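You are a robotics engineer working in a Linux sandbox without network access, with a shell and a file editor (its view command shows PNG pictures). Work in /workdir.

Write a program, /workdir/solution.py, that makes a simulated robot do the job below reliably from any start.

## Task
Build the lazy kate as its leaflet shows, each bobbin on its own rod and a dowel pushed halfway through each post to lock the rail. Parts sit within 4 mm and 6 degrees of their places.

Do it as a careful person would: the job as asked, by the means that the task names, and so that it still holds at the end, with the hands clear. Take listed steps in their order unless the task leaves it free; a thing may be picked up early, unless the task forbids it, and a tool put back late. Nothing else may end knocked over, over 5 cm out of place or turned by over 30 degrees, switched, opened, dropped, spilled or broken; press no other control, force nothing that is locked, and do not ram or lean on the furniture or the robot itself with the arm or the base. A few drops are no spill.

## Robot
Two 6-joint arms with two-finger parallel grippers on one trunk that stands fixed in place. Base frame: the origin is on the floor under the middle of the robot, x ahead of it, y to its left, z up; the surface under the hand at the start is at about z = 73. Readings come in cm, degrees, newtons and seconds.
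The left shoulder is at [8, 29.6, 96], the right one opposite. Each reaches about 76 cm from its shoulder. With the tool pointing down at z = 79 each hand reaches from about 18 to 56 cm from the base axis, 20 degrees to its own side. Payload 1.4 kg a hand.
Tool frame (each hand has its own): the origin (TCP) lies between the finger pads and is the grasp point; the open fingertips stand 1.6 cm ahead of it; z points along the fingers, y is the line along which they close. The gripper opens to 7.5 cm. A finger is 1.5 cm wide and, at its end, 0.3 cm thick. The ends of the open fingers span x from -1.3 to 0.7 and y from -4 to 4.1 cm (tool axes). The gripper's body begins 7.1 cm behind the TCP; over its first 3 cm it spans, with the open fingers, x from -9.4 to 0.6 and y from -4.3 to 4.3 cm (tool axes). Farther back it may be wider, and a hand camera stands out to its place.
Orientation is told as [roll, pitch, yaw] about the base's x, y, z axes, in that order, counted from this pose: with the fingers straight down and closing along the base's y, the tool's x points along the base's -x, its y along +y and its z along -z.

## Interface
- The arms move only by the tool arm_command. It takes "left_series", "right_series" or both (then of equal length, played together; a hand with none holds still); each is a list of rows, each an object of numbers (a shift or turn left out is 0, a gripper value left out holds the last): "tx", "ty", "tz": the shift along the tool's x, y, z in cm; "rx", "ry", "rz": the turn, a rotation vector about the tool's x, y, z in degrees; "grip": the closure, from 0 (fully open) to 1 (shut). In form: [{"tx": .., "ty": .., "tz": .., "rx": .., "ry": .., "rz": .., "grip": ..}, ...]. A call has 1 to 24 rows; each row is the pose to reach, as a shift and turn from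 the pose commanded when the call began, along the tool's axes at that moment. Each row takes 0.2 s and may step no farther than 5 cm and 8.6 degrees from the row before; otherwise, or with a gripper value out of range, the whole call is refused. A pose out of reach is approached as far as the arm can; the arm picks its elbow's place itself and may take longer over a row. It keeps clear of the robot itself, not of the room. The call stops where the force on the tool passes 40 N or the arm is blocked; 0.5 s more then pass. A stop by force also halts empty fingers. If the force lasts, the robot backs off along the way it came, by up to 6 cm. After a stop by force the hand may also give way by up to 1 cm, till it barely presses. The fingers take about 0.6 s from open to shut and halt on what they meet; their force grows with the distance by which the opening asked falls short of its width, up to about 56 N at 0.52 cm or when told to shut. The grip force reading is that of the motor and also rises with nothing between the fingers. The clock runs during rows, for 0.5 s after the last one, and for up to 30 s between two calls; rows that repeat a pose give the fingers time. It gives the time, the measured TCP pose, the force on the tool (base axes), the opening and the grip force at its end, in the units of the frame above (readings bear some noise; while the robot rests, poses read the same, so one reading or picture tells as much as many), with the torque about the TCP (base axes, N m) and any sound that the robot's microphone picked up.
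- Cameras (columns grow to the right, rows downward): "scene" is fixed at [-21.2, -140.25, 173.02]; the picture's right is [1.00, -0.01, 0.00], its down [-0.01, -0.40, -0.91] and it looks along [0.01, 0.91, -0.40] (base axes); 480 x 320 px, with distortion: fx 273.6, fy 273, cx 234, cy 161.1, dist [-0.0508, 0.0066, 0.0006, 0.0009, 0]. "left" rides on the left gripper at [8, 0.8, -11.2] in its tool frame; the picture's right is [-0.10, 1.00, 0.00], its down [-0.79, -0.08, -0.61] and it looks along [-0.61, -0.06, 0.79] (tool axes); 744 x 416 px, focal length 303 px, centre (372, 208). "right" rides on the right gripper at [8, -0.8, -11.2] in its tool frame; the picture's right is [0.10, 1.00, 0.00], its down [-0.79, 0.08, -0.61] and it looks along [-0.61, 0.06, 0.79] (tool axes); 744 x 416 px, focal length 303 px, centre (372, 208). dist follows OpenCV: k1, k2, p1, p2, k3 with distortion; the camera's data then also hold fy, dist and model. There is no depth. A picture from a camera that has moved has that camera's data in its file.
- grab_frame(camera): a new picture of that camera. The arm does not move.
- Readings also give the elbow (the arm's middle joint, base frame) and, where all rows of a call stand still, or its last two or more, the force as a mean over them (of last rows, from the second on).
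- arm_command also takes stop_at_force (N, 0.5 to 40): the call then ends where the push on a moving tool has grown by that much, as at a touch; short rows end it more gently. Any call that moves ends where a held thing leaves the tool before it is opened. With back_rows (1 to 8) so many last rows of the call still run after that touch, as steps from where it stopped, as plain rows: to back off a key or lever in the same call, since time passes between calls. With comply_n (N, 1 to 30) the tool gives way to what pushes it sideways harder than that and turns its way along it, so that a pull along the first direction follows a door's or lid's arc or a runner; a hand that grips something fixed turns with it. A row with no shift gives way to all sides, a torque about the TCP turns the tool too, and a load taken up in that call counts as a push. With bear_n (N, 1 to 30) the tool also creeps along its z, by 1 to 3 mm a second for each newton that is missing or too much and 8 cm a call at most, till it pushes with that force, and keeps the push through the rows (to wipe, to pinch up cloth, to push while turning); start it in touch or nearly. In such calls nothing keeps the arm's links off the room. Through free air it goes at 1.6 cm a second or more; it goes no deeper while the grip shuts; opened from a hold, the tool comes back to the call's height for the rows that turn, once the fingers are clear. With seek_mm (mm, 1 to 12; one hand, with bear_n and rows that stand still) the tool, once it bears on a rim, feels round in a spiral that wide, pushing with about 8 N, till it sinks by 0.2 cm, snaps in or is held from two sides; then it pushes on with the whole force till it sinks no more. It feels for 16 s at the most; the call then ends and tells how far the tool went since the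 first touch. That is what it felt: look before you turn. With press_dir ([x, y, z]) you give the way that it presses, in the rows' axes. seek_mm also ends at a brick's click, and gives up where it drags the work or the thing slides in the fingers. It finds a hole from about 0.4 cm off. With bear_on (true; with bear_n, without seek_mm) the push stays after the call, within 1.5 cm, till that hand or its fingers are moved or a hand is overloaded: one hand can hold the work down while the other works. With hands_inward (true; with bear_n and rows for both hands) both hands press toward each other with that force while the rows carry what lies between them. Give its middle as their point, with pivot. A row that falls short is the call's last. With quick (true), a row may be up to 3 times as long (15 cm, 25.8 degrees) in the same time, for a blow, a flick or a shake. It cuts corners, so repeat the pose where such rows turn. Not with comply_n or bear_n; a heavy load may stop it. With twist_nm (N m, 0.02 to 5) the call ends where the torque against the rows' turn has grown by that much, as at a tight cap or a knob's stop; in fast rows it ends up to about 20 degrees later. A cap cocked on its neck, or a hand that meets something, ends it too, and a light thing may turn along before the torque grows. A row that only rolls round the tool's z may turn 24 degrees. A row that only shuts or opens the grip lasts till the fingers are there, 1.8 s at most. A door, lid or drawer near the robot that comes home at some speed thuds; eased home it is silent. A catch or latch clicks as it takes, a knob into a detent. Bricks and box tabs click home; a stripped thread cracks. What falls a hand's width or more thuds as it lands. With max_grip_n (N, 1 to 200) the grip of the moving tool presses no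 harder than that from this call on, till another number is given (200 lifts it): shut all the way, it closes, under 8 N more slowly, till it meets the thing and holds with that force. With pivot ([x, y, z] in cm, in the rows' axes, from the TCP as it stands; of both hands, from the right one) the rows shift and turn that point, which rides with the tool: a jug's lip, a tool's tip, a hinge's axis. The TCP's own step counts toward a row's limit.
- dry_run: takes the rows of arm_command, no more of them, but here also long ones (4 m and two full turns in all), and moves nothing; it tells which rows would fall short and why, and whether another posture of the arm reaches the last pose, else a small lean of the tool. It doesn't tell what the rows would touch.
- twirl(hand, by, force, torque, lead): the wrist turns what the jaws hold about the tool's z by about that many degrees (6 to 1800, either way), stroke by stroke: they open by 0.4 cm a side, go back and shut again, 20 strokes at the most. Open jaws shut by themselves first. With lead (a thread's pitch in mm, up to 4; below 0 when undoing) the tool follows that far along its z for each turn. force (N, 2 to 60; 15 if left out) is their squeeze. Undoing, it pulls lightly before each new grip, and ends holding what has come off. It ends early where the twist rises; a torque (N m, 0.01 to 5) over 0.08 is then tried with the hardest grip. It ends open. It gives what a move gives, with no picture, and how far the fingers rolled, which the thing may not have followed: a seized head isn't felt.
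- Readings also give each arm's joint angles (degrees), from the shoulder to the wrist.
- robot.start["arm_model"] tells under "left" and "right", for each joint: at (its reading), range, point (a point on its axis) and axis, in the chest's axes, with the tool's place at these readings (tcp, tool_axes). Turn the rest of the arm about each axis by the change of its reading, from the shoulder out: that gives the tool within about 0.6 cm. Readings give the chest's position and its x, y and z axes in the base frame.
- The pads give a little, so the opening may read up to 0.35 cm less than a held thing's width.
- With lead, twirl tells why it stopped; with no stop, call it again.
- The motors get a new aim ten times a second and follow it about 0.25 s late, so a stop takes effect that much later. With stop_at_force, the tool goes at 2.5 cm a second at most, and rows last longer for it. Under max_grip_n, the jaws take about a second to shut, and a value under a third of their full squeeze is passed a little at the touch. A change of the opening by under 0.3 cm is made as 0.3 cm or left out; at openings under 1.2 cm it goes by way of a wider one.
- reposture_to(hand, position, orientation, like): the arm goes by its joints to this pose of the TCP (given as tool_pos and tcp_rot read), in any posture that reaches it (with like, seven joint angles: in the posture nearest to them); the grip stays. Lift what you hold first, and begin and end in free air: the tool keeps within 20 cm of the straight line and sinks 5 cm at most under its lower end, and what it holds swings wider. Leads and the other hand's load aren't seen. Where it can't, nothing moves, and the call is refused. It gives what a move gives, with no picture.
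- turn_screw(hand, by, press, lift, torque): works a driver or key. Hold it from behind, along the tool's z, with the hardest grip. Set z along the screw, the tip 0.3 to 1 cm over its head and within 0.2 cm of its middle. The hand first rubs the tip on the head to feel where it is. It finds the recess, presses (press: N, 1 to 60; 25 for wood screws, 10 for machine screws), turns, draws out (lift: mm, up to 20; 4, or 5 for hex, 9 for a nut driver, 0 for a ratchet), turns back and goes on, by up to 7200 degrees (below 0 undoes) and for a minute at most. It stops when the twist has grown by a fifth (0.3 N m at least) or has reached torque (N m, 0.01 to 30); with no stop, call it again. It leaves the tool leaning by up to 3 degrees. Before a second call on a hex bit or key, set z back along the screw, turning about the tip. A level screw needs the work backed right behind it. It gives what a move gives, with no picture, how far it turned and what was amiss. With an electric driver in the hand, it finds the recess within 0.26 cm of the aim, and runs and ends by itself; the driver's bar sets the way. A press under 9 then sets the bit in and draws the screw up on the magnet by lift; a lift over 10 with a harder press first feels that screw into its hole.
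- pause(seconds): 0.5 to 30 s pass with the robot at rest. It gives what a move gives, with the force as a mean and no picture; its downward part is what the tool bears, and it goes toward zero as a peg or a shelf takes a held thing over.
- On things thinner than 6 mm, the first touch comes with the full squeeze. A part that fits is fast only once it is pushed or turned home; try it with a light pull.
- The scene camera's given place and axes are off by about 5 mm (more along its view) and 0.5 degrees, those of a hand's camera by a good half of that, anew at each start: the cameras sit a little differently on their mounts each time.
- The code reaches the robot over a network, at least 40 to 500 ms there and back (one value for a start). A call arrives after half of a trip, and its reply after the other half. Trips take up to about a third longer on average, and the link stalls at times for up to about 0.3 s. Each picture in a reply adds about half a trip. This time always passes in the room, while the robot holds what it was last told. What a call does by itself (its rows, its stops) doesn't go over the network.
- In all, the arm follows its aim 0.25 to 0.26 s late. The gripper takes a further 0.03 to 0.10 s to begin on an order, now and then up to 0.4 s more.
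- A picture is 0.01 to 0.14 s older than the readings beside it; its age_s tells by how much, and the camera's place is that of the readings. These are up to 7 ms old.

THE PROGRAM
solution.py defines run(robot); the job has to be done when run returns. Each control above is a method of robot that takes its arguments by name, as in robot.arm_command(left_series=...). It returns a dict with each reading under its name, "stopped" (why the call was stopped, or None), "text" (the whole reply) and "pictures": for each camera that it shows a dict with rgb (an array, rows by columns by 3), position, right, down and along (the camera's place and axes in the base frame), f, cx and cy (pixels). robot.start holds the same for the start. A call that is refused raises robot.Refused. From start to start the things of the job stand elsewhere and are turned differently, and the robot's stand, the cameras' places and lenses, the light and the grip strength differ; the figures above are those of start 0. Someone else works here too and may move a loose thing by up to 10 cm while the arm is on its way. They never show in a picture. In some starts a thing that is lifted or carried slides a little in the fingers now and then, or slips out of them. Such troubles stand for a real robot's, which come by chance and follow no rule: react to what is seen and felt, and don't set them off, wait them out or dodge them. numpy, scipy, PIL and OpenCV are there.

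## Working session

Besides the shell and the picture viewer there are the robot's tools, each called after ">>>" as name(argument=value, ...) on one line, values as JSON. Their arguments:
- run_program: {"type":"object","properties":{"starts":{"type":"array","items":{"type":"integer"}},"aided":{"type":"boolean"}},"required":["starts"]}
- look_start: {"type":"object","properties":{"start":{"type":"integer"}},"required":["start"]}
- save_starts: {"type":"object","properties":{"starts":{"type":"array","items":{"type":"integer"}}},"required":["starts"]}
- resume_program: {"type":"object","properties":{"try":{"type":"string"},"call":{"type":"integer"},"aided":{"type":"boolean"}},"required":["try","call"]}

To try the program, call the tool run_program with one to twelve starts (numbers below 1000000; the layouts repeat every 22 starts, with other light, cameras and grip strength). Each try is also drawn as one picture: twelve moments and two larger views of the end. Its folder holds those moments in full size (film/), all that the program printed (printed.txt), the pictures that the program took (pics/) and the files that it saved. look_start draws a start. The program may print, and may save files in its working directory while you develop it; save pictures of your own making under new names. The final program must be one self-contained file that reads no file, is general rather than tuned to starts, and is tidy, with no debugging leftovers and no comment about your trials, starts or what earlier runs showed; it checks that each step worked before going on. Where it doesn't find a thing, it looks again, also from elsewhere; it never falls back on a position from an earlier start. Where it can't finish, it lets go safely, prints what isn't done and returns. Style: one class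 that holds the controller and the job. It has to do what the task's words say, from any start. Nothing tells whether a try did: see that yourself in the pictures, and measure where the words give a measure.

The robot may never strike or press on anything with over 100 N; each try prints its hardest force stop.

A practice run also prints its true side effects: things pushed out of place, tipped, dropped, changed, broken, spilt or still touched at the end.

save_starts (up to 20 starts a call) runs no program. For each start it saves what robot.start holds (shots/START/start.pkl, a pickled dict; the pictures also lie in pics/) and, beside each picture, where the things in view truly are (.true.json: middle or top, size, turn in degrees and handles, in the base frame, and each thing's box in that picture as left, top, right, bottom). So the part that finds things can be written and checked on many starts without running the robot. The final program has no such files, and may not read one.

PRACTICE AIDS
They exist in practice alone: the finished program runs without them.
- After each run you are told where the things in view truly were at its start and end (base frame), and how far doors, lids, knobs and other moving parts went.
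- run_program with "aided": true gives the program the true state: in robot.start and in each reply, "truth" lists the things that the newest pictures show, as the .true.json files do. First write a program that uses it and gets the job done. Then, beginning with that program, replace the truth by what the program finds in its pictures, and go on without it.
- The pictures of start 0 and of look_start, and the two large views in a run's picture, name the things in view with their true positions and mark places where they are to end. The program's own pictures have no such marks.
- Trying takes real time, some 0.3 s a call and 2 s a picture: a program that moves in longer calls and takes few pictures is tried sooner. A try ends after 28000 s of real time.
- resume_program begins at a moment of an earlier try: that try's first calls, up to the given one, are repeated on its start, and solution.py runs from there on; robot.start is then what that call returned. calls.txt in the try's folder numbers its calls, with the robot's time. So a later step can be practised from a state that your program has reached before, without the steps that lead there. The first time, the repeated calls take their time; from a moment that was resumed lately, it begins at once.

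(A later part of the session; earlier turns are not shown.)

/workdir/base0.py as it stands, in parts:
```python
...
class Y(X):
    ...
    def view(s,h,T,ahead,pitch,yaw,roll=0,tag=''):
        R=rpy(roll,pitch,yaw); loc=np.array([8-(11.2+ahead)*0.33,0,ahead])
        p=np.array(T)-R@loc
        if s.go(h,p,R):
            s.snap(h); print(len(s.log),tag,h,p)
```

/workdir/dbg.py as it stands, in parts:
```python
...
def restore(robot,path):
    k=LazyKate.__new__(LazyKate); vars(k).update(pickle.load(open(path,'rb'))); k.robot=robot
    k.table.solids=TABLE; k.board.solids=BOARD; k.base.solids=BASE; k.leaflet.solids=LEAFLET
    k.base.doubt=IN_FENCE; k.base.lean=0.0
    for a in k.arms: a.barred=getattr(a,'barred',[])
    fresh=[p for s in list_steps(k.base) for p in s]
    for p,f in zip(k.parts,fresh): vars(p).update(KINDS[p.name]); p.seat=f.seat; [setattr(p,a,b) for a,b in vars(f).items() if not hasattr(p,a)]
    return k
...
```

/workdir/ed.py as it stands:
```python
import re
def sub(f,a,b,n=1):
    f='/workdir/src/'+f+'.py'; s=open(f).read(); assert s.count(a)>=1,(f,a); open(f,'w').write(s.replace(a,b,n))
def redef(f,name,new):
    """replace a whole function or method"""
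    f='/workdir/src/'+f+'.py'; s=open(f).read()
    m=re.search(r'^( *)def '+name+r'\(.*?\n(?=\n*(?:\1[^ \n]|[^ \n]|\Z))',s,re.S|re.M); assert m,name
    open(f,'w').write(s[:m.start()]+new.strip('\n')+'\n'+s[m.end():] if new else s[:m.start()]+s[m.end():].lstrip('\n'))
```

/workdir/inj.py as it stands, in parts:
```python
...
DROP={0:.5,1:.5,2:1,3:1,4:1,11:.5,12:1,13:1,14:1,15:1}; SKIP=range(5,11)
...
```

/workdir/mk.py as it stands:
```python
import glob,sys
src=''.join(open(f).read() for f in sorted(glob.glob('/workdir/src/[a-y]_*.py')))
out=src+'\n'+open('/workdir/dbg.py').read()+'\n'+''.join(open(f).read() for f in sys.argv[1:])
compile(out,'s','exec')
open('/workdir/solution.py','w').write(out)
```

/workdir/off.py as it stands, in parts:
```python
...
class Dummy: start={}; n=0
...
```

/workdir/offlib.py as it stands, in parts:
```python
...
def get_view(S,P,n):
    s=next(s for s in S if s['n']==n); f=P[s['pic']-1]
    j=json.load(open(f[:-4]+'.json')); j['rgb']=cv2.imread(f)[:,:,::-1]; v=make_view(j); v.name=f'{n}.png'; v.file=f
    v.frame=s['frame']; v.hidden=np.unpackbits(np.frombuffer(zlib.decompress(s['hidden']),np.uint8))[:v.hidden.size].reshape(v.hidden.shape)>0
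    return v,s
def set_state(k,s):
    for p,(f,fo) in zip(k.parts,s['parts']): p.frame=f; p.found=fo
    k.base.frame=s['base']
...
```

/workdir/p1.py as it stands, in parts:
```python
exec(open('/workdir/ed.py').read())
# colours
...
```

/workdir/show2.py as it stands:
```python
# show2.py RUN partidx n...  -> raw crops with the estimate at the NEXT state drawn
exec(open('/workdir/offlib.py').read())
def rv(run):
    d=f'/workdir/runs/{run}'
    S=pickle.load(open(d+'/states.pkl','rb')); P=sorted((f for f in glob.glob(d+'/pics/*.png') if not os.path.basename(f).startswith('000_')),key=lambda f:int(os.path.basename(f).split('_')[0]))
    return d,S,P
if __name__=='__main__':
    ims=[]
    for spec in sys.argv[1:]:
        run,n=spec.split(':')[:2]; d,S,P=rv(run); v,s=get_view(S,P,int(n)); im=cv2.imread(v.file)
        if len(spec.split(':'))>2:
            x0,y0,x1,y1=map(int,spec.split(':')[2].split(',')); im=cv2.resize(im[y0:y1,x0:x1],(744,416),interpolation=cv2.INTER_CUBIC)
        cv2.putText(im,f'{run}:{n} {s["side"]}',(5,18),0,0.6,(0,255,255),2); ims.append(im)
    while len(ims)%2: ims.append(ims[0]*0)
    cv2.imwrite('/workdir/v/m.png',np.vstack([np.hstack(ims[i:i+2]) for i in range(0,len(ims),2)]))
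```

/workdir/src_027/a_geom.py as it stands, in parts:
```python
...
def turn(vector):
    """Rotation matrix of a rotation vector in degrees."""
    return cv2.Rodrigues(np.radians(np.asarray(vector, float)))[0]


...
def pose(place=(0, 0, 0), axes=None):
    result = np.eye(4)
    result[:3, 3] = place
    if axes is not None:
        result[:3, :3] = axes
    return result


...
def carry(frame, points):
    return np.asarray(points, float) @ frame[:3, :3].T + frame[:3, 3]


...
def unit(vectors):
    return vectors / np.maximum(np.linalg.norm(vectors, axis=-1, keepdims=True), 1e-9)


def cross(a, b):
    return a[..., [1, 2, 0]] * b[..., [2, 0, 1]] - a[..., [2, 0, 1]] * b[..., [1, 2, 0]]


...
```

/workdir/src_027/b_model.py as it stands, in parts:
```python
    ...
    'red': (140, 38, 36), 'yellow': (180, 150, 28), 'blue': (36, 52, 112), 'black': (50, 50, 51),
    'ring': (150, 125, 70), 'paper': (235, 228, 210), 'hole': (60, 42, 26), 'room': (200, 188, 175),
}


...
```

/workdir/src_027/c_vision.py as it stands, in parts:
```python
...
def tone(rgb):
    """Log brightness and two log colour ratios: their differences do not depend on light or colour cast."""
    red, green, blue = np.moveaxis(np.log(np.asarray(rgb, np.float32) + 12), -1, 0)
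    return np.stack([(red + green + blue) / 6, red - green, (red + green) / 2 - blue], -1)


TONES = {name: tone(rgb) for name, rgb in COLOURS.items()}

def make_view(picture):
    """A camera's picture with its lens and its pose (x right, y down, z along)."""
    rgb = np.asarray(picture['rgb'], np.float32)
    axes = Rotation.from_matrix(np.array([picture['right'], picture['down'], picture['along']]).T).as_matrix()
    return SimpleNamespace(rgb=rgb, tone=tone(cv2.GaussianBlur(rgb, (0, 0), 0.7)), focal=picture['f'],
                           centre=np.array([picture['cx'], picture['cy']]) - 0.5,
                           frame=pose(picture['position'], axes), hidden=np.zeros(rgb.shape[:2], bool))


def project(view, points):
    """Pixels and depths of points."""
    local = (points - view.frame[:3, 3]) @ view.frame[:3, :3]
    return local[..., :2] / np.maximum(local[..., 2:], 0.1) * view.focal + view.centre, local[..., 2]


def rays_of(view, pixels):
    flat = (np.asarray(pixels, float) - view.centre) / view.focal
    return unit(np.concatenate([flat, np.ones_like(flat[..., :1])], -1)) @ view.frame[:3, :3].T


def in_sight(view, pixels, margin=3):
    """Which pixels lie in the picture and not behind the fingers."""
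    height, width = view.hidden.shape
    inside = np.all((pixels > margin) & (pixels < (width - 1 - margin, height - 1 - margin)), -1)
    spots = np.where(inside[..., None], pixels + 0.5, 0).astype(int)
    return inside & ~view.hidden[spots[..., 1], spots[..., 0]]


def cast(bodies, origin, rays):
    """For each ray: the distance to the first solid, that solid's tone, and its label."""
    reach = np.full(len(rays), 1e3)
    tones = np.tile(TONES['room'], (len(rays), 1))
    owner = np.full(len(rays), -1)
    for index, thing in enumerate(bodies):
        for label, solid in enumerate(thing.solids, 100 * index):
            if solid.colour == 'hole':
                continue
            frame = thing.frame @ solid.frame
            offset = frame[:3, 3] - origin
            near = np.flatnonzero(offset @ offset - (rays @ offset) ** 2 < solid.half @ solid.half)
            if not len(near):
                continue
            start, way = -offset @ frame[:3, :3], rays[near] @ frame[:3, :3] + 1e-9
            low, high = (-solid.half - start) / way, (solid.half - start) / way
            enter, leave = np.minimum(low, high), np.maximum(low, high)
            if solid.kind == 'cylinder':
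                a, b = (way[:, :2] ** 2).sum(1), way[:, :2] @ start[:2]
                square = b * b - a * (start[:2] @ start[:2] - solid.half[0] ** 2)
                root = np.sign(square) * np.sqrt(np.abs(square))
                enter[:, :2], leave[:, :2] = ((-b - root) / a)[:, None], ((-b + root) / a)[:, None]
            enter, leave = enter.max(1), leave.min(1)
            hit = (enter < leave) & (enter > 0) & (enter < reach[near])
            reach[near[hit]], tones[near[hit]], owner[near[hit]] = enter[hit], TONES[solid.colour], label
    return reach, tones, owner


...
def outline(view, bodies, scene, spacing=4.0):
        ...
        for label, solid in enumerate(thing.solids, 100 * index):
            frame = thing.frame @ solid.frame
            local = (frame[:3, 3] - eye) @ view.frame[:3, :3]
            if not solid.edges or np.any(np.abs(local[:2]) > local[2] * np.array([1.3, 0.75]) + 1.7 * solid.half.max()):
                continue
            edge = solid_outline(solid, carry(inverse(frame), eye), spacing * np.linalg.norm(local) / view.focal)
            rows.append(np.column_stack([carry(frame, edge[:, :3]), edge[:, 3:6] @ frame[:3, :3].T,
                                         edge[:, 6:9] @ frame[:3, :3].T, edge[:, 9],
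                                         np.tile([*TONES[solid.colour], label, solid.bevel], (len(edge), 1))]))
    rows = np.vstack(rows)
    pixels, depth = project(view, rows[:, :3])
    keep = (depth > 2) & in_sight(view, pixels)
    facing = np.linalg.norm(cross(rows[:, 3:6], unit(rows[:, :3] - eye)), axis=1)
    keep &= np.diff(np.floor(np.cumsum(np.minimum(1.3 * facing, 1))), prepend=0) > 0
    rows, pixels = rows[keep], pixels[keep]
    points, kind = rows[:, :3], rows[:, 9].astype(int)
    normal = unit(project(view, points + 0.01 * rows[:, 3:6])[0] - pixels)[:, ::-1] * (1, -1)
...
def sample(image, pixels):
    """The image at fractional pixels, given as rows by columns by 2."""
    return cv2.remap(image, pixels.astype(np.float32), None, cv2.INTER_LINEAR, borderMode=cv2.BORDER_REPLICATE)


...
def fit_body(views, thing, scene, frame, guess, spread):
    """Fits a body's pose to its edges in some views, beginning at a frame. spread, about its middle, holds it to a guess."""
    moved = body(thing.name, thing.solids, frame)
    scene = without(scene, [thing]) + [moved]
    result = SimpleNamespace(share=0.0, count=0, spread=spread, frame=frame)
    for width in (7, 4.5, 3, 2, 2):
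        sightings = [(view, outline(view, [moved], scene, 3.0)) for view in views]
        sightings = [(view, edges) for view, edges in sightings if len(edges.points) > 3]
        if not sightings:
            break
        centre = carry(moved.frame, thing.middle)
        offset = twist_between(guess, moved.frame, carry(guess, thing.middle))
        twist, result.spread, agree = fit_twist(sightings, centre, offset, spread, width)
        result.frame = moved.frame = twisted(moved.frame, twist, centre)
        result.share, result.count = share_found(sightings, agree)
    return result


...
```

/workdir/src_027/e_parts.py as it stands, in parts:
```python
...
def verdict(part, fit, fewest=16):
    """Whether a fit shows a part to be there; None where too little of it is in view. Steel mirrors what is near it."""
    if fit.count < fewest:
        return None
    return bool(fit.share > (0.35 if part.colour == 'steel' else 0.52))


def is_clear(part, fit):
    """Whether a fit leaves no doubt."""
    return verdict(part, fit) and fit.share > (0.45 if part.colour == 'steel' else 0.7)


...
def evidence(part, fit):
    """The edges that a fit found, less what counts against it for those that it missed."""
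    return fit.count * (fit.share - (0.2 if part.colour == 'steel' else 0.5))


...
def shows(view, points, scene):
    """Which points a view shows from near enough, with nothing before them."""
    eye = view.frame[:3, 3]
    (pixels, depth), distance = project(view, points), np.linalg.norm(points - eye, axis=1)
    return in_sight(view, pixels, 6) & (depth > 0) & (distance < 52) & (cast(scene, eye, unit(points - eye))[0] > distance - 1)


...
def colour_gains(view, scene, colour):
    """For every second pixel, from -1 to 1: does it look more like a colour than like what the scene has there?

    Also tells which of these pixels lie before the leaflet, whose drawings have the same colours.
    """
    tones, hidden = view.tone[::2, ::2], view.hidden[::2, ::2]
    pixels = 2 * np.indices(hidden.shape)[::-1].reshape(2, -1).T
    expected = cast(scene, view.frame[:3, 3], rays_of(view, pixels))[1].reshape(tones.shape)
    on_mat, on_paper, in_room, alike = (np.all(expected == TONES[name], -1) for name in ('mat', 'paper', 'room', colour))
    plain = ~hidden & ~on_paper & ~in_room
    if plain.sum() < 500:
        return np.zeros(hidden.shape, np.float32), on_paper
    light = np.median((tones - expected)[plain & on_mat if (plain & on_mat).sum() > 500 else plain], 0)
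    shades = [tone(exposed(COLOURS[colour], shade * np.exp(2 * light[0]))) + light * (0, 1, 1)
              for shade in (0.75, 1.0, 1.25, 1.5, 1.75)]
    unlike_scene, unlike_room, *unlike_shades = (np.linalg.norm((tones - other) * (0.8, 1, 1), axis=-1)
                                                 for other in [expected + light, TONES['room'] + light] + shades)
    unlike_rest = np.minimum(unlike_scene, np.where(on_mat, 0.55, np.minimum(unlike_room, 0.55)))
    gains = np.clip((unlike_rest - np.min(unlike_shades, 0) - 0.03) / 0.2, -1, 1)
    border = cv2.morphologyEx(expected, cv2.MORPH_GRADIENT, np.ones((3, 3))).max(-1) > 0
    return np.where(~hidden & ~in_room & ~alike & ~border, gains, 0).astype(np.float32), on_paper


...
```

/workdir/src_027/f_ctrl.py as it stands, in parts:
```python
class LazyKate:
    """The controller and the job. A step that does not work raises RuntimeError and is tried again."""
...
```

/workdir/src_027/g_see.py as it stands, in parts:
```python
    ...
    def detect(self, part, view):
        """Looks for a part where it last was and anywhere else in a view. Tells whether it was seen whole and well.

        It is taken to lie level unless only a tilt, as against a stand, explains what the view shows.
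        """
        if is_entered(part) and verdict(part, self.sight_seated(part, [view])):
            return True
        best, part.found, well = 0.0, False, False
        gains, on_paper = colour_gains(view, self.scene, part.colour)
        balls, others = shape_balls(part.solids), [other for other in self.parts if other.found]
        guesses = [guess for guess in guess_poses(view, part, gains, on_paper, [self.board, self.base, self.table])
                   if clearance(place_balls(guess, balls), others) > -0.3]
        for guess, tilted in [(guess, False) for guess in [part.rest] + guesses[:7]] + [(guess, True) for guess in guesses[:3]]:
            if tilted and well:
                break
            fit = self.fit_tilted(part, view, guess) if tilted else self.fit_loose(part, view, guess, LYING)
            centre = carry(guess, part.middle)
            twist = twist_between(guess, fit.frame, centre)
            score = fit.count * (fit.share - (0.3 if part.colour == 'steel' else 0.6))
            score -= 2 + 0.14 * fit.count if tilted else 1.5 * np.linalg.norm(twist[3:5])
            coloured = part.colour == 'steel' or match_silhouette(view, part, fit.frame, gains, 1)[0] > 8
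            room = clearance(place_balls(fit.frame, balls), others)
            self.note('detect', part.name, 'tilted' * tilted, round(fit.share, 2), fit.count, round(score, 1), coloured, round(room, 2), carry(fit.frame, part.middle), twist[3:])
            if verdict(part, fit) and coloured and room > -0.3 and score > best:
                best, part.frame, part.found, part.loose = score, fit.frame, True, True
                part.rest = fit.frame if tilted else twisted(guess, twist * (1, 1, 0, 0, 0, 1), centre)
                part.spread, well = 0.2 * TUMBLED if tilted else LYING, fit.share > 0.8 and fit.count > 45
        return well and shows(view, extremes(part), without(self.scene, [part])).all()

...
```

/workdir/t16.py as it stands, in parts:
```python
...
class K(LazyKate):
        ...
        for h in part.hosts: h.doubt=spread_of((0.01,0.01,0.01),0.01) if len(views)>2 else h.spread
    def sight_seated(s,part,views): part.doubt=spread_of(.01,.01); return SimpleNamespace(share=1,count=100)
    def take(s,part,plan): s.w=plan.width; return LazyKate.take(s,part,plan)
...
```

```bash
cd /workdir && f(){ awk -F'[][]' "\$2>=$2 && \$2<=$3" runs/027_start$1/notes.txt | grep -E "PLAN|GRIP|TROUBLE|sight rod|SLID|miss|STOP" | cut -c1-${W:-190} | head -${N:-22}; echo; }; f 45 222 475; f 53 102 358; f 54 360 632; f 49 473 703
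```

```text
[226] TROUBLE the rod slipped in the left hand
[243] PLAN rod left 1.8 grip [ 1.35 -0.36  7.62] toolz [ 0.08  0.26 -0.96] drop None stop [[  0.     1.    -0.  ]
[246] sight rod True 0.47 145 [ 0.    0.24  0.    0.   -0.   -0.28]
[248] sight rod True 0.49 141 [ 0.45  0.33  0.03  0.   -0.31 -0.34]
[249] miss [-0.06  0.11  0.17]
[250] GRIP FAILED 0.0 0.8
[252] PLAN rod left 0.3 grip [ 1.33 -0.36  4.76] toolz [-0.17  0.25 -0.95] drop 0.0 stop None
[254] sight rod True 0.48 110 [-0.    0.35  0.    0.   -0.01 -0.27]
[256] sight rod True 0.47 119 [-0.    0.39  0.    0.   -0.   -0.2 ]
[257] miss [ 0.08 -0.13  0.24]
[259] GRIP FAILED 0.0 0.8
[261] PLAN rod left 7.8 grip [ 1.35 -0.36 10.12] toolz [ 0.09  0.26 -0.96] drop None stop [[ -0.    -1.     0.  ]
[263] sight rod True 0.48 144 [ 0.46  0.18  0.02  0.   -0.26 -0.51]
[265] sight rod True 0.48 143 [ 0.67  0.28  0.05  0.01 -0.49 -0.52]
[266] miss [-0.06  0.06  0.2 ]
[267] GRIP FAILED 0.0 0.8
[269] PLAN rod left -0.4 grip [ 1.33 -0.36  4.76] toolz [-0.16  0.26 -0.95] drop 0.0 stop None
[271] sight rod True 0.48 107 [-0.    0.37  0.    0.    0.   -0.19]
[273] sight rod True 0.48 123 [-0.    0.32  0.    0.   -0.   -0.19]
[274] miss [-0.06  0.04  0.24]
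[276] GRIP FAILED 0.0 0.8
[278] PLAN rod left 7.5 grip [ 1.35 -0.36  7.62] toolz [ 0.09  0.26 -0.96] drop None stop [[ -0.    -1.     0.  ]

[106] TROUBLE the rod slipped in the left hand
[119] PLAN rod left 7.1 grip [1.21 0.   7.3 ] toolz [-0.48  0.02 -0.88] drop 0.0 stop None
[122] sight rod True 0.41 140 [-0.16  0.2   0.02  0.    0.05  1.94]
[124] sight rod True 0.44 132 [-0.16  0.07 -0.    0.    0.04  2.23]
[125] miss [-2.98  0.36  0.57]
[126] GRIP FAILED 0.0 0.8
[128] PLAN rod left 5.7 grip [1.32 0.   7.52] toolz [-0.34  0.   -0.94] drop 0.0 stop None
[130] sight rod True 0.46 103 [-0.12 -0.92  0.   -0.   -0.02 -4.78]
[132] sight rod True 0.48 112 [-0.03 -1.15  0.01  0.    0.03 -6.15]
[133] t=251.6 left n=6 {'stop_at_force': 15} tool=[-17.46  31.52   4.16] F=[-0.1, -0.1, -0.9] gap=2.6 STOP stopped in row 5 (left hand): the force on the tool changed by as much as was asked
[133] miss [-2.6   0.24  1.45]
[134] GRIP FAILED 0.0 0.8
[136] PLAN rod left 6.0 grip [1.32 0.   6.02] toolz [-0.34  0.05 -0.94] drop 0.0 stop None
[138] sight rod False 0.34 98 [-0.15 -0.98  0.   -0.   -0.02 -5.84]
[146] PLAN rod left 9.0 grip [ 1.35 -0.36  7.62] toolz [ 0.1   0.26 -0.96] drop None stop [[ -0.    -1.     0.  ]
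[148] sight rod True 0.47 148 [0.01 0.33 0.   0.   0.   0.32]
[150] sight rod True 0.44 142 [ 0.43  0.26  0.03  0.   -0.27  0.1 ]
[151] miss [-0.23  0.03  0.17]
[153] GRIP FAILED 0.0 0.8
[155] PLAN rod left 8.2 grip [ 1.35 -0.36  5.12] toolz [ 0.09  0.26 -0.96] drop None stop [[ -0.    -1.     0.  ]
[157] sight rod True 0.49 113 [ 0.1   0.19  0.01  0.   -0.06  0.25]
[159] sight rod True 0.48 126 [ 0.74  0.26  0.03  0.   -0.36  0.07]

[364] TROUBLE the rod slipped in the left hand
[370] PLAN rod left 6.8 grip [ 1.35 -0.36 10.12] toolz [ 0.09  0.26 -0.96] drop None stop [[  0.     1.    -0.  ]
[374] sight rod True 0.47 139 [ 0.59  0.21  0.03  0.   -0.37 -0.17]
[376] sight rod True 0.46 142 [ 0.49  0.28  0.03  0.   -0.36 -0.02]
[377] miss [ 0.08 -0.05  0.16]
[378] GRIP FAILED 0.0 0.8
[380] PLAN rod left 6.1 grip [ 1.35 -0.36 12.62] toolz [ 0.09  0.26 -0.96] drop None stop [[  0.     1.    -0.  ]
[382] sight rod True 0.46 128 [ 0.3   0.22  0.04  0.   -0.53 -0.24]
[384] sight rod True 0.47 135 [ 0.14  0.25  0.02  0.   -0.23 -0.08]
[385] miss [0.09 0.16 0.31]
[387] GRIP FAILED 0.0 0.8
[389] PLAN rod left 5.5 grip [ 1.35 -0.36 12.62] toolz [ 0.09  0.26 -0.96] drop None stop [[  0.     1.    -0.  ]
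[391] sight rod True 0.46 127 [ 0.83  0.16  0.05  0.   -0.58 -0.29]
[393] sight rod True 0.47 138 [ 0.39  0.25  0.07  0.   -1.07 -0.23]
[394] miss [ 0.07 -0.05  0.31]
[396] GRIP FAILED 0.0 0.8
[398] PLAN rod left 7.1 grip [ 1.27 -0.34  5.48] toolz [ 0.36  0.24 -0.9 ] drop None stop [[  0.     1.    -0.  ]
[400] sight rod True 0.48 128 [ 1.    0.08  0.07  0.   -0.74 -0.39]
[402] sight rod True 0.47 110 [ 0.61  0.14  0.05  0.   -0.48 -0.34]
[403] miss [0.27 0.15 0.3 ]
[405] GRIP FAILED 0.0 0.8
[407] PLAN rod left 5.4 grip [ 1.35 -0.36 10.12] toolz [ 0.1   0.26 -0.96] drop None stop [[  0.     1.    -0.  ]

[477] TROUBLE the rod slipped in the left hand
[483] PLAN rod left 1.1 grip [ 1.32 -0.    2.02] toolz [ 0.33 -0.05 -0.94] drop 0.0 stop None
[486] sight rod False 0.29 63 [-0.17 -1.21  0.01 -0.    0.01  1.56]
[492] PLAN rod left 5.7 grip [ 1.15 -0.    6.7 ] toolz [ 0.59 -0.15 -0.79] drop 0.0 stop None
[494] sight rod True 0.44 90 [-0.3  -0.73 -0.02 -0.7  -2.84 -0.37]
[496] sight rod True 0.4 81 [-0.33 -0.71 -0.04 -0.96 -4.28  0.09]
[497] miss [ 0.91 -0.    0.06]
[499] GRIP FAILED 0.0 0.8
[501] PLAN rod left 5.2 grip [ 1.15 -0.    6.7 ] toolz [ 0.65 -0.16 -0.75] drop 0.0 stop None
[503] sight rod True 0.4 90 [-0.45 -1.08 -0.02 -1.71 -6.4   1.74]
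[505] sight rod True 0.4 82 [-0.54 -1.05 -0.08 -1.48 -6.12  1.64]
[506] miss [0.88 0.07 0.13]
[508] GRIP FAILED 0.0 0.8
[510] PLAN rod left 4.8 grip [0.99 0.57 6.7 ] toolz [ 0.75  0.25 -0.62] drop 0.0 stop None
[512] sight rod True 0.47 53 [-0.16 -1.19 -0.27  1.26  5.69  4.52]
[514] sight rod True 0.49 72 [-0.09 -1.3  -0.2   1.44  6.52  3.98]
[515] miss [ 0.99 -0.75  0.63]
[516] GRIP FAILED 0.0 0.8
[518] PLAN rod left 4.7 grip [ 0.99 -0.57  6.7 ] toolz [ 0.44 -0.5  -0.75] drop 0.0 stop None
[520] sight rod True 0.49 95 [-0.19 -0.32  0.28 -0.63 -2.    3.6 ]
[520] PLAN rod left 4.7 grip [ 1.15 -0.    4.2 ] toolz [ 0.62 -0.12 -0.77] drop 0.0 stop None
[522] sight rod True 0.46 50 [-0.19 -1.18  0.14  1.14  5.01  2.7 ]
```

```bash
cd /workdir && cat > t35.py <<'EOF'
# library: samples of fallen parts from injection runs
__name__='x'
exec(open('/workdir/show2.py').read())
import re
KEY={'rod':'steel','post':'post','rail':'top rail','peg':'tension peg','dowel':'dowel','guide':'guide','washer':'washer'}
def kit(S):
    g=[t['centre'] for s_ in S[:6] for t in s_['truth'] or [] if 'dowel' in t['name']]; return np.array((g[0][0]+12.5,max(c[1] for c in g)+24,73.9))
def drops(runs,name=None):
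    for d in sorted(sum((glob.glob(f'/workdir/runs/{r}_*') for r in runs),[])):
        run=os.path.basename(d); _,S,P=rv(run); K=kit(S); L=open(d+'/notes.txt').read().split('\n')
        cks=sorted(int(f.split('_')[-1][:-4]) for f in glob.glob(d+'/ck_*.pkl'))
        for i,l in enumerate(L):
            m=re.match(r'\[(\d+)\] DROP (\d+) (\w+)',l)
            if not m or name and m[3]!=name: continue
            n0=int(m[1]); n1=next((c for c in cks if c>n0),10**6); key=KEY.get(m[3],m[3])
            first=next((int(re.match(r'\[(\d+)',x)[1]) for x in L[i:] if 'miss' in x or 'STEP' in x),n1)
            before=np.array([t['centre'] for s in S if s['n']<n0 for t in s['truth'] or [] if key in t['name']])
            seen=[(s['n'],t) for s in S if n0+3<s['n']<min(n1,first) for t in s['truth'] or [] if key in t['name'] and min(np.linalg.norm(before-np.array(t['centre']),axis=1))>1.5]
            yield SimpleNamespace(run=run,d=d,S=S,P=P,K=K,n0=n0,n1=n1,first=first,idx=int(m[2]),name=m[3],ck=max(c for c in cks if c<=n0),seen=seen)
EOF
cat > t36.py <<'EOF'
exec(open('/workdir/t35.py').read())
ims=[]
for D in drops(['027'],'rod'):
    if not D.seen: continue
    best=None
    for n,t in D.seen:
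        v,s=get_view(D.S,D.P,n); c=np.array(t['centre'])-D.K; px,dep=project(v,c)
        if in_sight(v,px,60) and 0<dep and (best is None or dep<best[0]): best=(dep,n,px,v.file,t)
    if best is None: continue
    dep,n,px,f,t=best; im=cv2.imread(f); r=int(303*10/dep); 
    crop=cv2.warpAffine(im,np.array([[120/r,0,120-px[0]*120/r],[0,120/r,120-px[1]*120/r]]),(240,240),flags=cv2.INTER_CUBIC)
    cv2.putText(crop,f'{D.run[-2:]}:{n} d{dep:.0f} t{t["tilt"]}',(3,14),0,0.5,(0,255,255),1); ims.append(crop)
print(len(ims),t); ims=ims[:30]
while len(ims)%6: ims.append(ims[0]*0)
cv2.imwrite('v/m.png',np.vstack([np.hstack(ims[i:i+6]) for i in range(0,len(ims),6)]))
EOF
python t36.py
```

```text
35 {'name': 'steel bobbin rod', 'centre': [39.9, 19.9, 76.6], 'size': [0.8, 0.8, 15.0], 'yaw': -88.0, 'tilt': 93, 'foot_top_z': [75.8, 77.5]}
```

View /workdir/v/m.png

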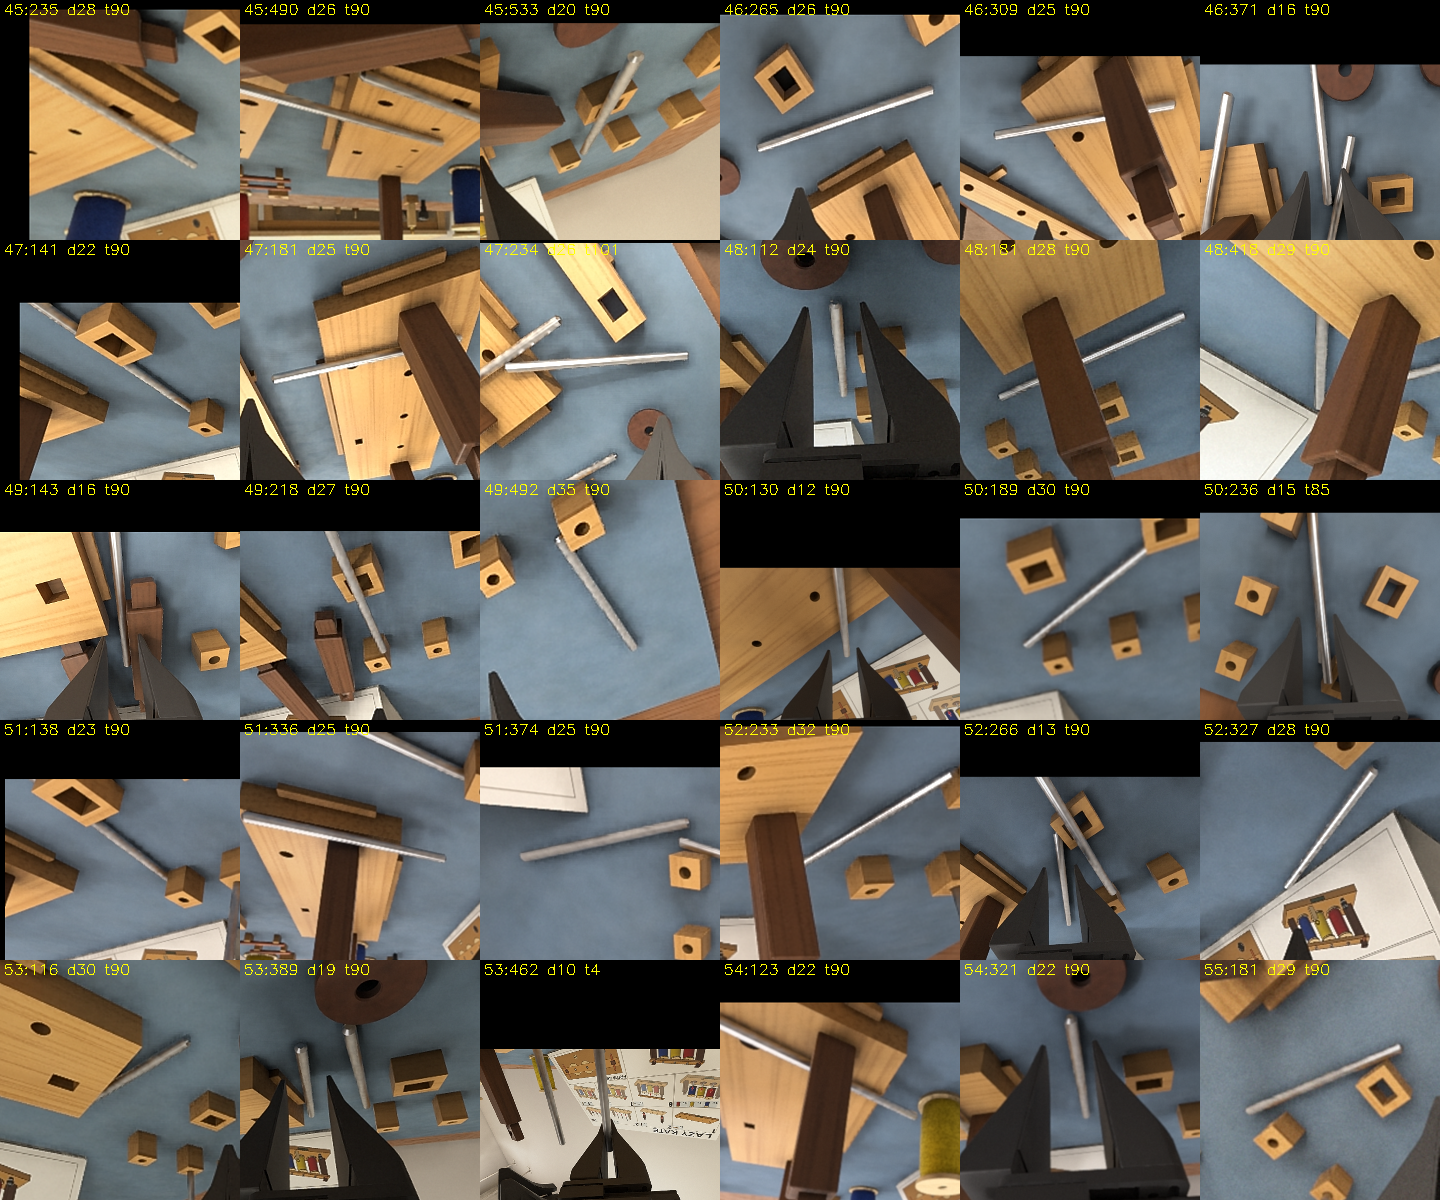

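```bash
cd /workdir && cat >> t35.py <<'EOF'
def true_frames(t,K,p):
    c=np.array(t['centre'])-K; out=[]
    tl=t['tilt']+(90 if p.name=='dowel' else 0)
    for sg in (1,-1):
        for roll in ((0,) if p.round else (0,90)):
            out.append(pose(c,turn((0,0,t['yaw']+90))@turn((0,sg*tl,0))@turn((0,0,roll)))@pose(-p.middle))
    return out
def state_for(D,n):
    k=restore(Dummy(),f'{D.d}/ck_{D.ck}.pkl'); k.unknown=[]; v,s=get_view(D.S,D.P,n); set_state(k,s)
    a=k.left if s['side']=='left' else k.right; put(a,s['tool']); a.gap=s['gap']; v.arm=a
    for x in k.arms: x.part=None
    return k,v
EOF
cat > t37.py <<'EOF'
exec(open('/workdir/t35.py').read())
rows=[]
for D in drops(['027'],'rod'):
    for n,t in D.seen[:6]:
        if t['tilt']!=90: continue
        k,v=state_for(D,n); p=k.parts[D.idx]; p.found=False; f=true_frames(t,D.K,p)[0]
        pts=carry(f,np.linspace(1,14,14)[:,None]*Z); ok=shows(v,pts,k.scene)
        if ok.sum()<7: continue
        px=project(v,pts[ok])[0]; w=0.39*303/np.linalg.norm(pts[ok]-v.frame[:3,3],axis=1)
        nrm=unit(px[-1]-px[0])[::-1]*(1,-1); line=px[:,None]+np.linspace(-.7,.7,5)[None,:,None]*w[:,None,None]*nrm
        T=sample(v.tone,line)
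        pix=2*np.indices(v.hidden[::2,::2].shape)[::-1].reshape(2,-1).T; e=cast(k.scene,v.frame[:3,3],rays_of(v,pix))[1]; m=np.all(e==TONES['mat'],1)&~v.hidden[::2,::2].ravel()
        light=np.median(v.tone[::2,::2].reshape(-1,3)[m]-TONES['mat'],0)
        rows.append(np.r_[np.median(T,(0,1))-light,np.percentile(T[...,0],[10,90])-light[0]])
rows=np.array(rows); print(len(rows),np.percentile(rows,[5,25,50,75,95],0).round(2),TONES['mat'],TONES['pine'],TONES['paper'],tone((190,182,172)),sep='\n')
EOF
python t37.py
```

```text
108
[[ 2.48 -0.01 -0.01  2.28  2.59]
 [ 2.55  0.01  0.01  2.38  2.62]
 [ 2.58  0.02  0.03  2.45  2.65]
 [ 2.62  0.04  0.05  2.5   2.72]
 [ 2.68  0.06  0.08  2.56  2.81]]
[ 2.49 -0.14 -0.18]
[2.57 0.25 0.62]
[2.73 0.03 0.09]
[2.63 0.04 0.07]
```

```bash
cd /workdir && cat > /tmp/e5.py <<'EOF'
exec(open('/workdir/ed.py').read())
import glob
sub('b_model',"'room': (200, 188, 175),\n","'room': (200, 188, 175),\n    'silver': (170, 167, 163),\n")
sub('c_vision','''def make_view(picture):''','''def colour_of(solid, frame):
    """Steel mirrors the table while it stands, and the ceiling while it lies."""
    return 'silver' if solid.colour == 'steel' and abs(frame[2, 2]) < 0.7 else solid.colour


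def make_view(picture):''')
sub('c_vision',"enter[hit], TONES[solid.colour], label","enter[hit], TONES[colour_of(solid, frame)], label")
sub('c_vision',"[*TONES[solid.colour], label","[*TONES[colour_of(solid, frame)], label")
sub('c_vision',"spread=spread, frame=frame)\n    for width in (7","spread=spread, frame=frame, faint=colour_of(thing.solids[0], frame) == 'steel')\n    for width in (7")
for f in glob.glob('/workdir/src/*.py'):
    s=open(f).read()
    s=re.sub(r'\b(verdict|is_clear|evidence)\((?:part|host), ',r'\1(',s)
    open(f,'w').write(s)
sub('e_parts',"0.35 if part.colour == 'steel' else","0.35 if fit.faint else")
sub('e_parts',"0.45 if part.colour == 'steel' else","0.45 if fit.faint else")
sub('e_parts',"0.2 if part.colour == 'steel' else","0.2 if fit.faint else")
sub('e_parts'," None where too little of it is in view. Steel mirrors what is near it."," None where too little of it is in view.")
sub('g_see',"0.3 if part.colour == 'steel' else","0.3 if fit.faint else")
sub('g_see',"coloured = part.colour == 'steel' or","coloured = fit.faint or")
sub('g_see',"colour_gains(view, self.scene, part.colour)","colour_gains(view, self.scene, part.colour.replace('steel', 'silver'))")
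sub('g_see',"any(verdict(fit) for fit in fits)","any(map(verdict, fits))")
sub('e_parts',"""    on_mat, on_paper, in_room, alike = (np.all(expected == TONES[name], -1) for name in ('mat', 'paper', 'room', colour))""",
"""    on_mat, on_pine, on_paper, in_room, alike = (np.all(expected == TONES[name], -1)
                                                 for name in ('mat', 'pine', 'paper', 'room', colour))""")
sub('e_parts',"np.where(on_mat, 0.55,","np.where(on_mat | on_pine, 0.55,")
EOF
python /tmp/e5.py; python mk.py; sed -i 's/SimpleNamespace(share=1,count=100)/SimpleNamespace(share=1,count=100,faint=False)/' t16.py; grep -n "steel" src/*.py | cut -c1-150; cat off.py | head -20
cat > t38.py <<'EOF'
# single-view detection of fallen parts: t38.py name half
exec(open('/workdir/t35.py').read())
LOG=[]; LazyKate.note=lambda s,*a:LOG.append(a)
from collections import Counter
st=Counter(); name=sys.argv[1]
for j,D in enumerate(drops(['027'],name)):
    if j%2!=int(sys.argv[2]): continue
    out=[]
    ns=[s['n'] for s in D.S if D.n0+3<s['n']<min(D.n1,D.first)][:5]
    for n in ns:
        k,v=state_for(D,n); p=k.parts[D.idx]; p.found=False; p.frame=p.rest=pose((0,0,60))
        s=next(s for s in D.S if s['n']==n)
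        T=[t for t in s['truth'] if KEY[name] in t['name'] and min([np.linalg.norm(carry(q.frame,q.middle)+D.K-t['centre']) for q in k.parts if q.found])>1]
        vis=max([shows(v,carry(true_frames(t,D.K,p)[0],np.linspace(0,p.length,10)[:,None]*Z),k.scene).mean() for t in T]+[0])
        well=k.detect(p,v)
        if not p.found: r='-' ; st['miss' if vis>.5 else 'none']+=1
        else:
            c=carry(p.frame,p.middle); eye=v.frame[:3,3]
            e=min([(np.linalg.norm(cross(np.array(t['centre'])-D.K-c,unit(c-eye))),np.linalg.norm(np.array(t['centre'])-D.K-c)) for t in T]+[(99,99)])
            r='%s%.1f/%.1f'%('W' if well else '',*e); st[('good' if e[1]<1 else 'depth' if e[0]<1 else 'part' if e[0]<8 else 'false')+'W'*bool(well)]+=1
        out.append(f'{n}:v{vis:.1f} {r}')
    print(D.run[-2:],*out,sep=' | ')
print(st)
EOF
(python t38.py rod 0 > /tmp/a0.txt 2>&1 &) ; timeout 550 python t38.py rod 1 > /tmp/a1.txt 2>&1; sleep 8; cat /tmp/a0.txt /tmp/a1.txt | cut -c1-200
```

```text
src/b_model.py:5:    'leather': (115, 68, 50), 'cherry': (195, 115, 70), 'steel': (130, 112, 96), 'maple': (220, 195, 140),
src/b_model.py:71:ROD = [cylinder('steel', (0, 0, 7.5), 0.78, 15, 0.2)]
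src/c_vision.py:14:    return 'silver' if solid.colour == 'steel' and abs(frame[2, 2]) < 0.7 else solid.colour
src/c_vision.py:301:    result = SimpleNamespace(share=0.0, count=0, spread=spread, frame=frame, faint=colour_of(thing.solids[0], frame) == 'steel')
src/g_see.py:226:        gains, on_paper = colour_gains(view, self.scene, part.colour.replace('steel', 'silver'))
import glob,sys,pickle,time,os,types
os.chdir('/tmp')
for _f in sorted(glob.glob('/workdir/src/[a-y]_*.py')): pass
exec(compile(''.join(open(f).read() for f in sorted(glob.glob('/workdir/src/[a-y]_*.py'))),'src','exec'))
exec(open('/workdir/dbg.py').read())
os.chdir('/workdir')
class Dummy: start={}; n=0
LazyKate.note=lambda s,*a:print(*a)
45 | 228:v1.0 - | 230:v0.0 - | 233:v0.3 - | 235:v0.8 5.0/5.3 | 237:v0.0 -
45 | 524:v1.0 4.4/4.6 | 525:v1.0 6.9/7.3 | 527:v1.0 1.3/2.7 | 531:v1.0 0.6/1.5 | 533:v1.0 0.6/8.2
46 | 302:v0.9 - | 304:v1.0 20.5/20.8 | 306:v0.1 - | 309:v0.8 9.8/14.2 | 311:v0.8 -
47 | 119:v0.8 1.7/2.1 | 121:v0.0 - | 123:v0.0 13.9/21.9 | 124:v0.0 14.0/22.0 | 126:v0.0 11.8/21.2
47 | 232:v1.0 0.9/2.5 | 234:v1.0 0.1/0.3 | 237:v1.0 W0.1/0.4 | 240:v1.0 1.5/1.7 | 242:v0.7 0.1/0.2
48 | 176:v0.7 13.2/29.2 | 178:v0.1 - | 181:v0.8 - | 183:v0.0 - | 185:v0.0 85.8/95.7
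49 | 134:v0.8 - | 136:v0.9 0.1/0.2 | 138:v0.9 2.6/2.8 | 141:v0.7 2.6/3.0 | 143:v0.8 0.1/0.1
49 | 479:v0.2 26.5/26.9 | 481:v0.0 - | 483:v0.5 0.1/0.3 | 486:v0.7 - | 488:v1.0 41.0/49.5
50 | 189:v0.9 9.9/20.4 | 191:v0.1 - | 193:v0.0 12.7/29.3 | 195:v0.4 0.1/0.2 | 197:v0.0 -
51 | 118:v0.6 0.1/0.1 | 120:v0.4 23.3/27.6 | 122:v0.0 - | 124:v0.0 - | 126:v0.3 -
51 | 372:v1.0 0.6/5.0 | 374:v1.0 0.8/0.8 | 376:v1.0 0.1/2.8 | 379:v0.7 2.3/2.3 | 381:v0.7 0.1/0.3
52 | 255:v1.0 W0.2/0.7 | 257:v0.4 0.3/0.6 | 259:v0.8 0.8/0.8 | 262:v0.9 0.1/0.4 | 264:v0.9 1.6/1.6
53 | 108:v0.8 14.1/28.5 | 110:v1.0 - | 112:v0.9 - | 114:v0.6 - | 116:v0.6 0.1/0.2
53 | 438:v0.6 - | 439:v1.0 - | 441:v0.6 - | 442:v1.0 - | 444:v0.4 1.2/17.4
54 | 295:v0.7 0.1/0.2 | 297:v0.8 - | 299:v1.0 0.1/0.1 | 301:v0.8 - | 303:v0.5 -
55 | 177:v0.6 - | 179:v0.9 0.6/0.8 | 181:v1.0 0.2/0.3 | 183:v1.0 - | 185:v0.6 -
55 | 459:v1.0 0.1/0.2 | 461:v0.9 1.1/2.1 | 463:v1.0 1.9/1.9 | 466:v0.7 0.1/0.4 | 468:v1.0 -
56 | 164:v0.7 0.1/0.2 | 166:v1.0 - | 168:v0.9 - | 170:v0.9 - | 173:v0.0 -
Counter({'miss': 22, 'good': 20, 'none': 15, 'part': 13, 'false': 13, 'depth': 5, 'goodW': 2})
45 | 490:v1.0 - | 492:v1.0 0.0/0.1 | 494:v0.4 0.3/0.4 | 496:v1.0 6.0/17.9 | 498:v0.9 2.1/3.0
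46 | 259:v0.7 12.2/27.6 | 261:v0.2 0.2/0.2 | 263:v0.5 0.2/0.4 | 265:v1.0 13.8/22.7 | 267:v0.1 11.5/19.7
46 | 350:v1.0 10.3/11.4 | 352:v0.7 0.2/0.3 | 355:v0.7 0.1/0.1 | 358:v0.6 - | 360:v0.9 -
47 | 162:v0.9 4.0/5.0 | 164:v1.0 0.1/0.3 | 166:v0.7 - | 168:v0.5 30.3/42.4 | 170:v0.5 3.1/3.4
48 | 102:v0.7 4.7/5.7 | 104:v1.0 - | 107:v1.0 W0.0/0.2 | 110:v1.0 W0.1/0.7 | 112:v1.0 W0.1/0.5
48 | 416:v0.8 1.4/2.0 | 418:v0.9 1.2/2.1 | 420:v0.9 - | 423:v0.3 - | 425:v0.7 -
49 | 218:v0.8 0.8/0.9 | 220:v0.5 0.4/2.5 | 222:v0.5 0.6/4.5 | 225:v0.4 1.1/3.9 | 227:v0.3 -
50 | 115:v1.0 0.7/5.1 | 117:v0.0 - | 119:v0.6 4.2/10.6 | 121:v0.2 - | 123:v1.0 1.7/7.2
50 | 224:v1.0 - | 226:v0.6 1.8/1.9 | 228:v0.0 - | 230:v0.7 0.1/1.9 | 234:v0.8 4.3/4.4
51 | 330:v1.0 0.6/5.1 | 332:v0.2 2.4/2.4 | 334:v0.7 0.2/0.5 | 336:v1.0 2.3/2.3 | 338:v1.0 -
52 | 207:v1.0 - | 209:v0.0 15.3/22.0 | 212:v0.9 12.0/18.7 | 214:v0.8 - | 216:v0.9 0.0/0.1
52 | 323:v1.0 0.0/3.6 | 325:v1.0 0.6/3.0 | 327:v1.0 - | 329:v1.0 10.0/22.9 | 332:v0.6 5.9/6.0
53 | 373:v1.0 0.0/0.2 | 375:v0.4 0.2/0.3 | 377:v1.0 0.2/0.3 | 379:v0.8 - | 381:v0.9 0.1/0.2
54 | 119:v1.0 - | 121:v0.4 0.6/0.7 | 123:v0.8 - | 125:v0.2 - | 127:v0.5 0.1/0.1
54 | 366:v0.7 0.0/0.1 | 368:v0.0 44.3/52.3 | 370:v0.0 42.1/54.7 | 374:v0.0 - | 376:v0.0 -
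55 | 268:v1.0 1.8/2.2 | 270:v0.2 - | 272:v0.0 14.5/21.7 | 274:v1.0 0.2/0.4 | 276:v1.0 W0.0/0.3
56 | 121:v0.0 - | 123:v0.0 - | 125:v0.0 2.4/12.8 | 127:v0.8 - | 129:v0.8 -
56 | 288:v1.0 1.7/2.4 | 290:v0.9 0.2/2.5 | 292:v0.8 0.0/0.1 | 294:v0.8 - | 296:v0.4 -
Counter({'good': 19, 'miss': 18, 'part': 18, 'none': 12, 'false': 11, 'depth': 8, 'goodW': 4})
```

```bash
cd /workdir && cat > t39.py <<'EOF'
exec(open('/workdir/t35.py').read())
want=[tuple(a.split(':')) for a in sys.argv[2:]]; ims=[]
DD=list(drops(['027'],sys.argv[1]))
for r,n in want:
    n=int(n); D=next(D for D in DD if D.run.endswith(r) and D.n0<n<=D.n1)
    k,v=state_for(D,n); p=k.parts[D.idx]; p.found=False
    g,_=colour_gains(v,k.scene,p.colour.replace('steel','silver')); im=cv2.imread(v.file)
    G=cv2.resize(np.stack([g*0+.5,(g+1)/2,(g+1)/2],-1),(496,277)); im=cv2.resize(im,(496,277)); cv2.putText(im,f'{r}:{n}',(3,14),0,0.5,(0,255,255),1)
    ims.append(np.hstack([im,(G*255).astype(np.uint8)]))
while len(ims)%2: ims.append(ims[0]*0)
cv2.imwrite('v/m.png',np.vstack([np.hstack(ims[i:i+2]) for i in range(0,len(ims),2)]))
EOF
python t39.py rod 45:228 46:265 46:304 53:110 55:183 56:166 52:207 54:119
```

```text
(no output)
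```

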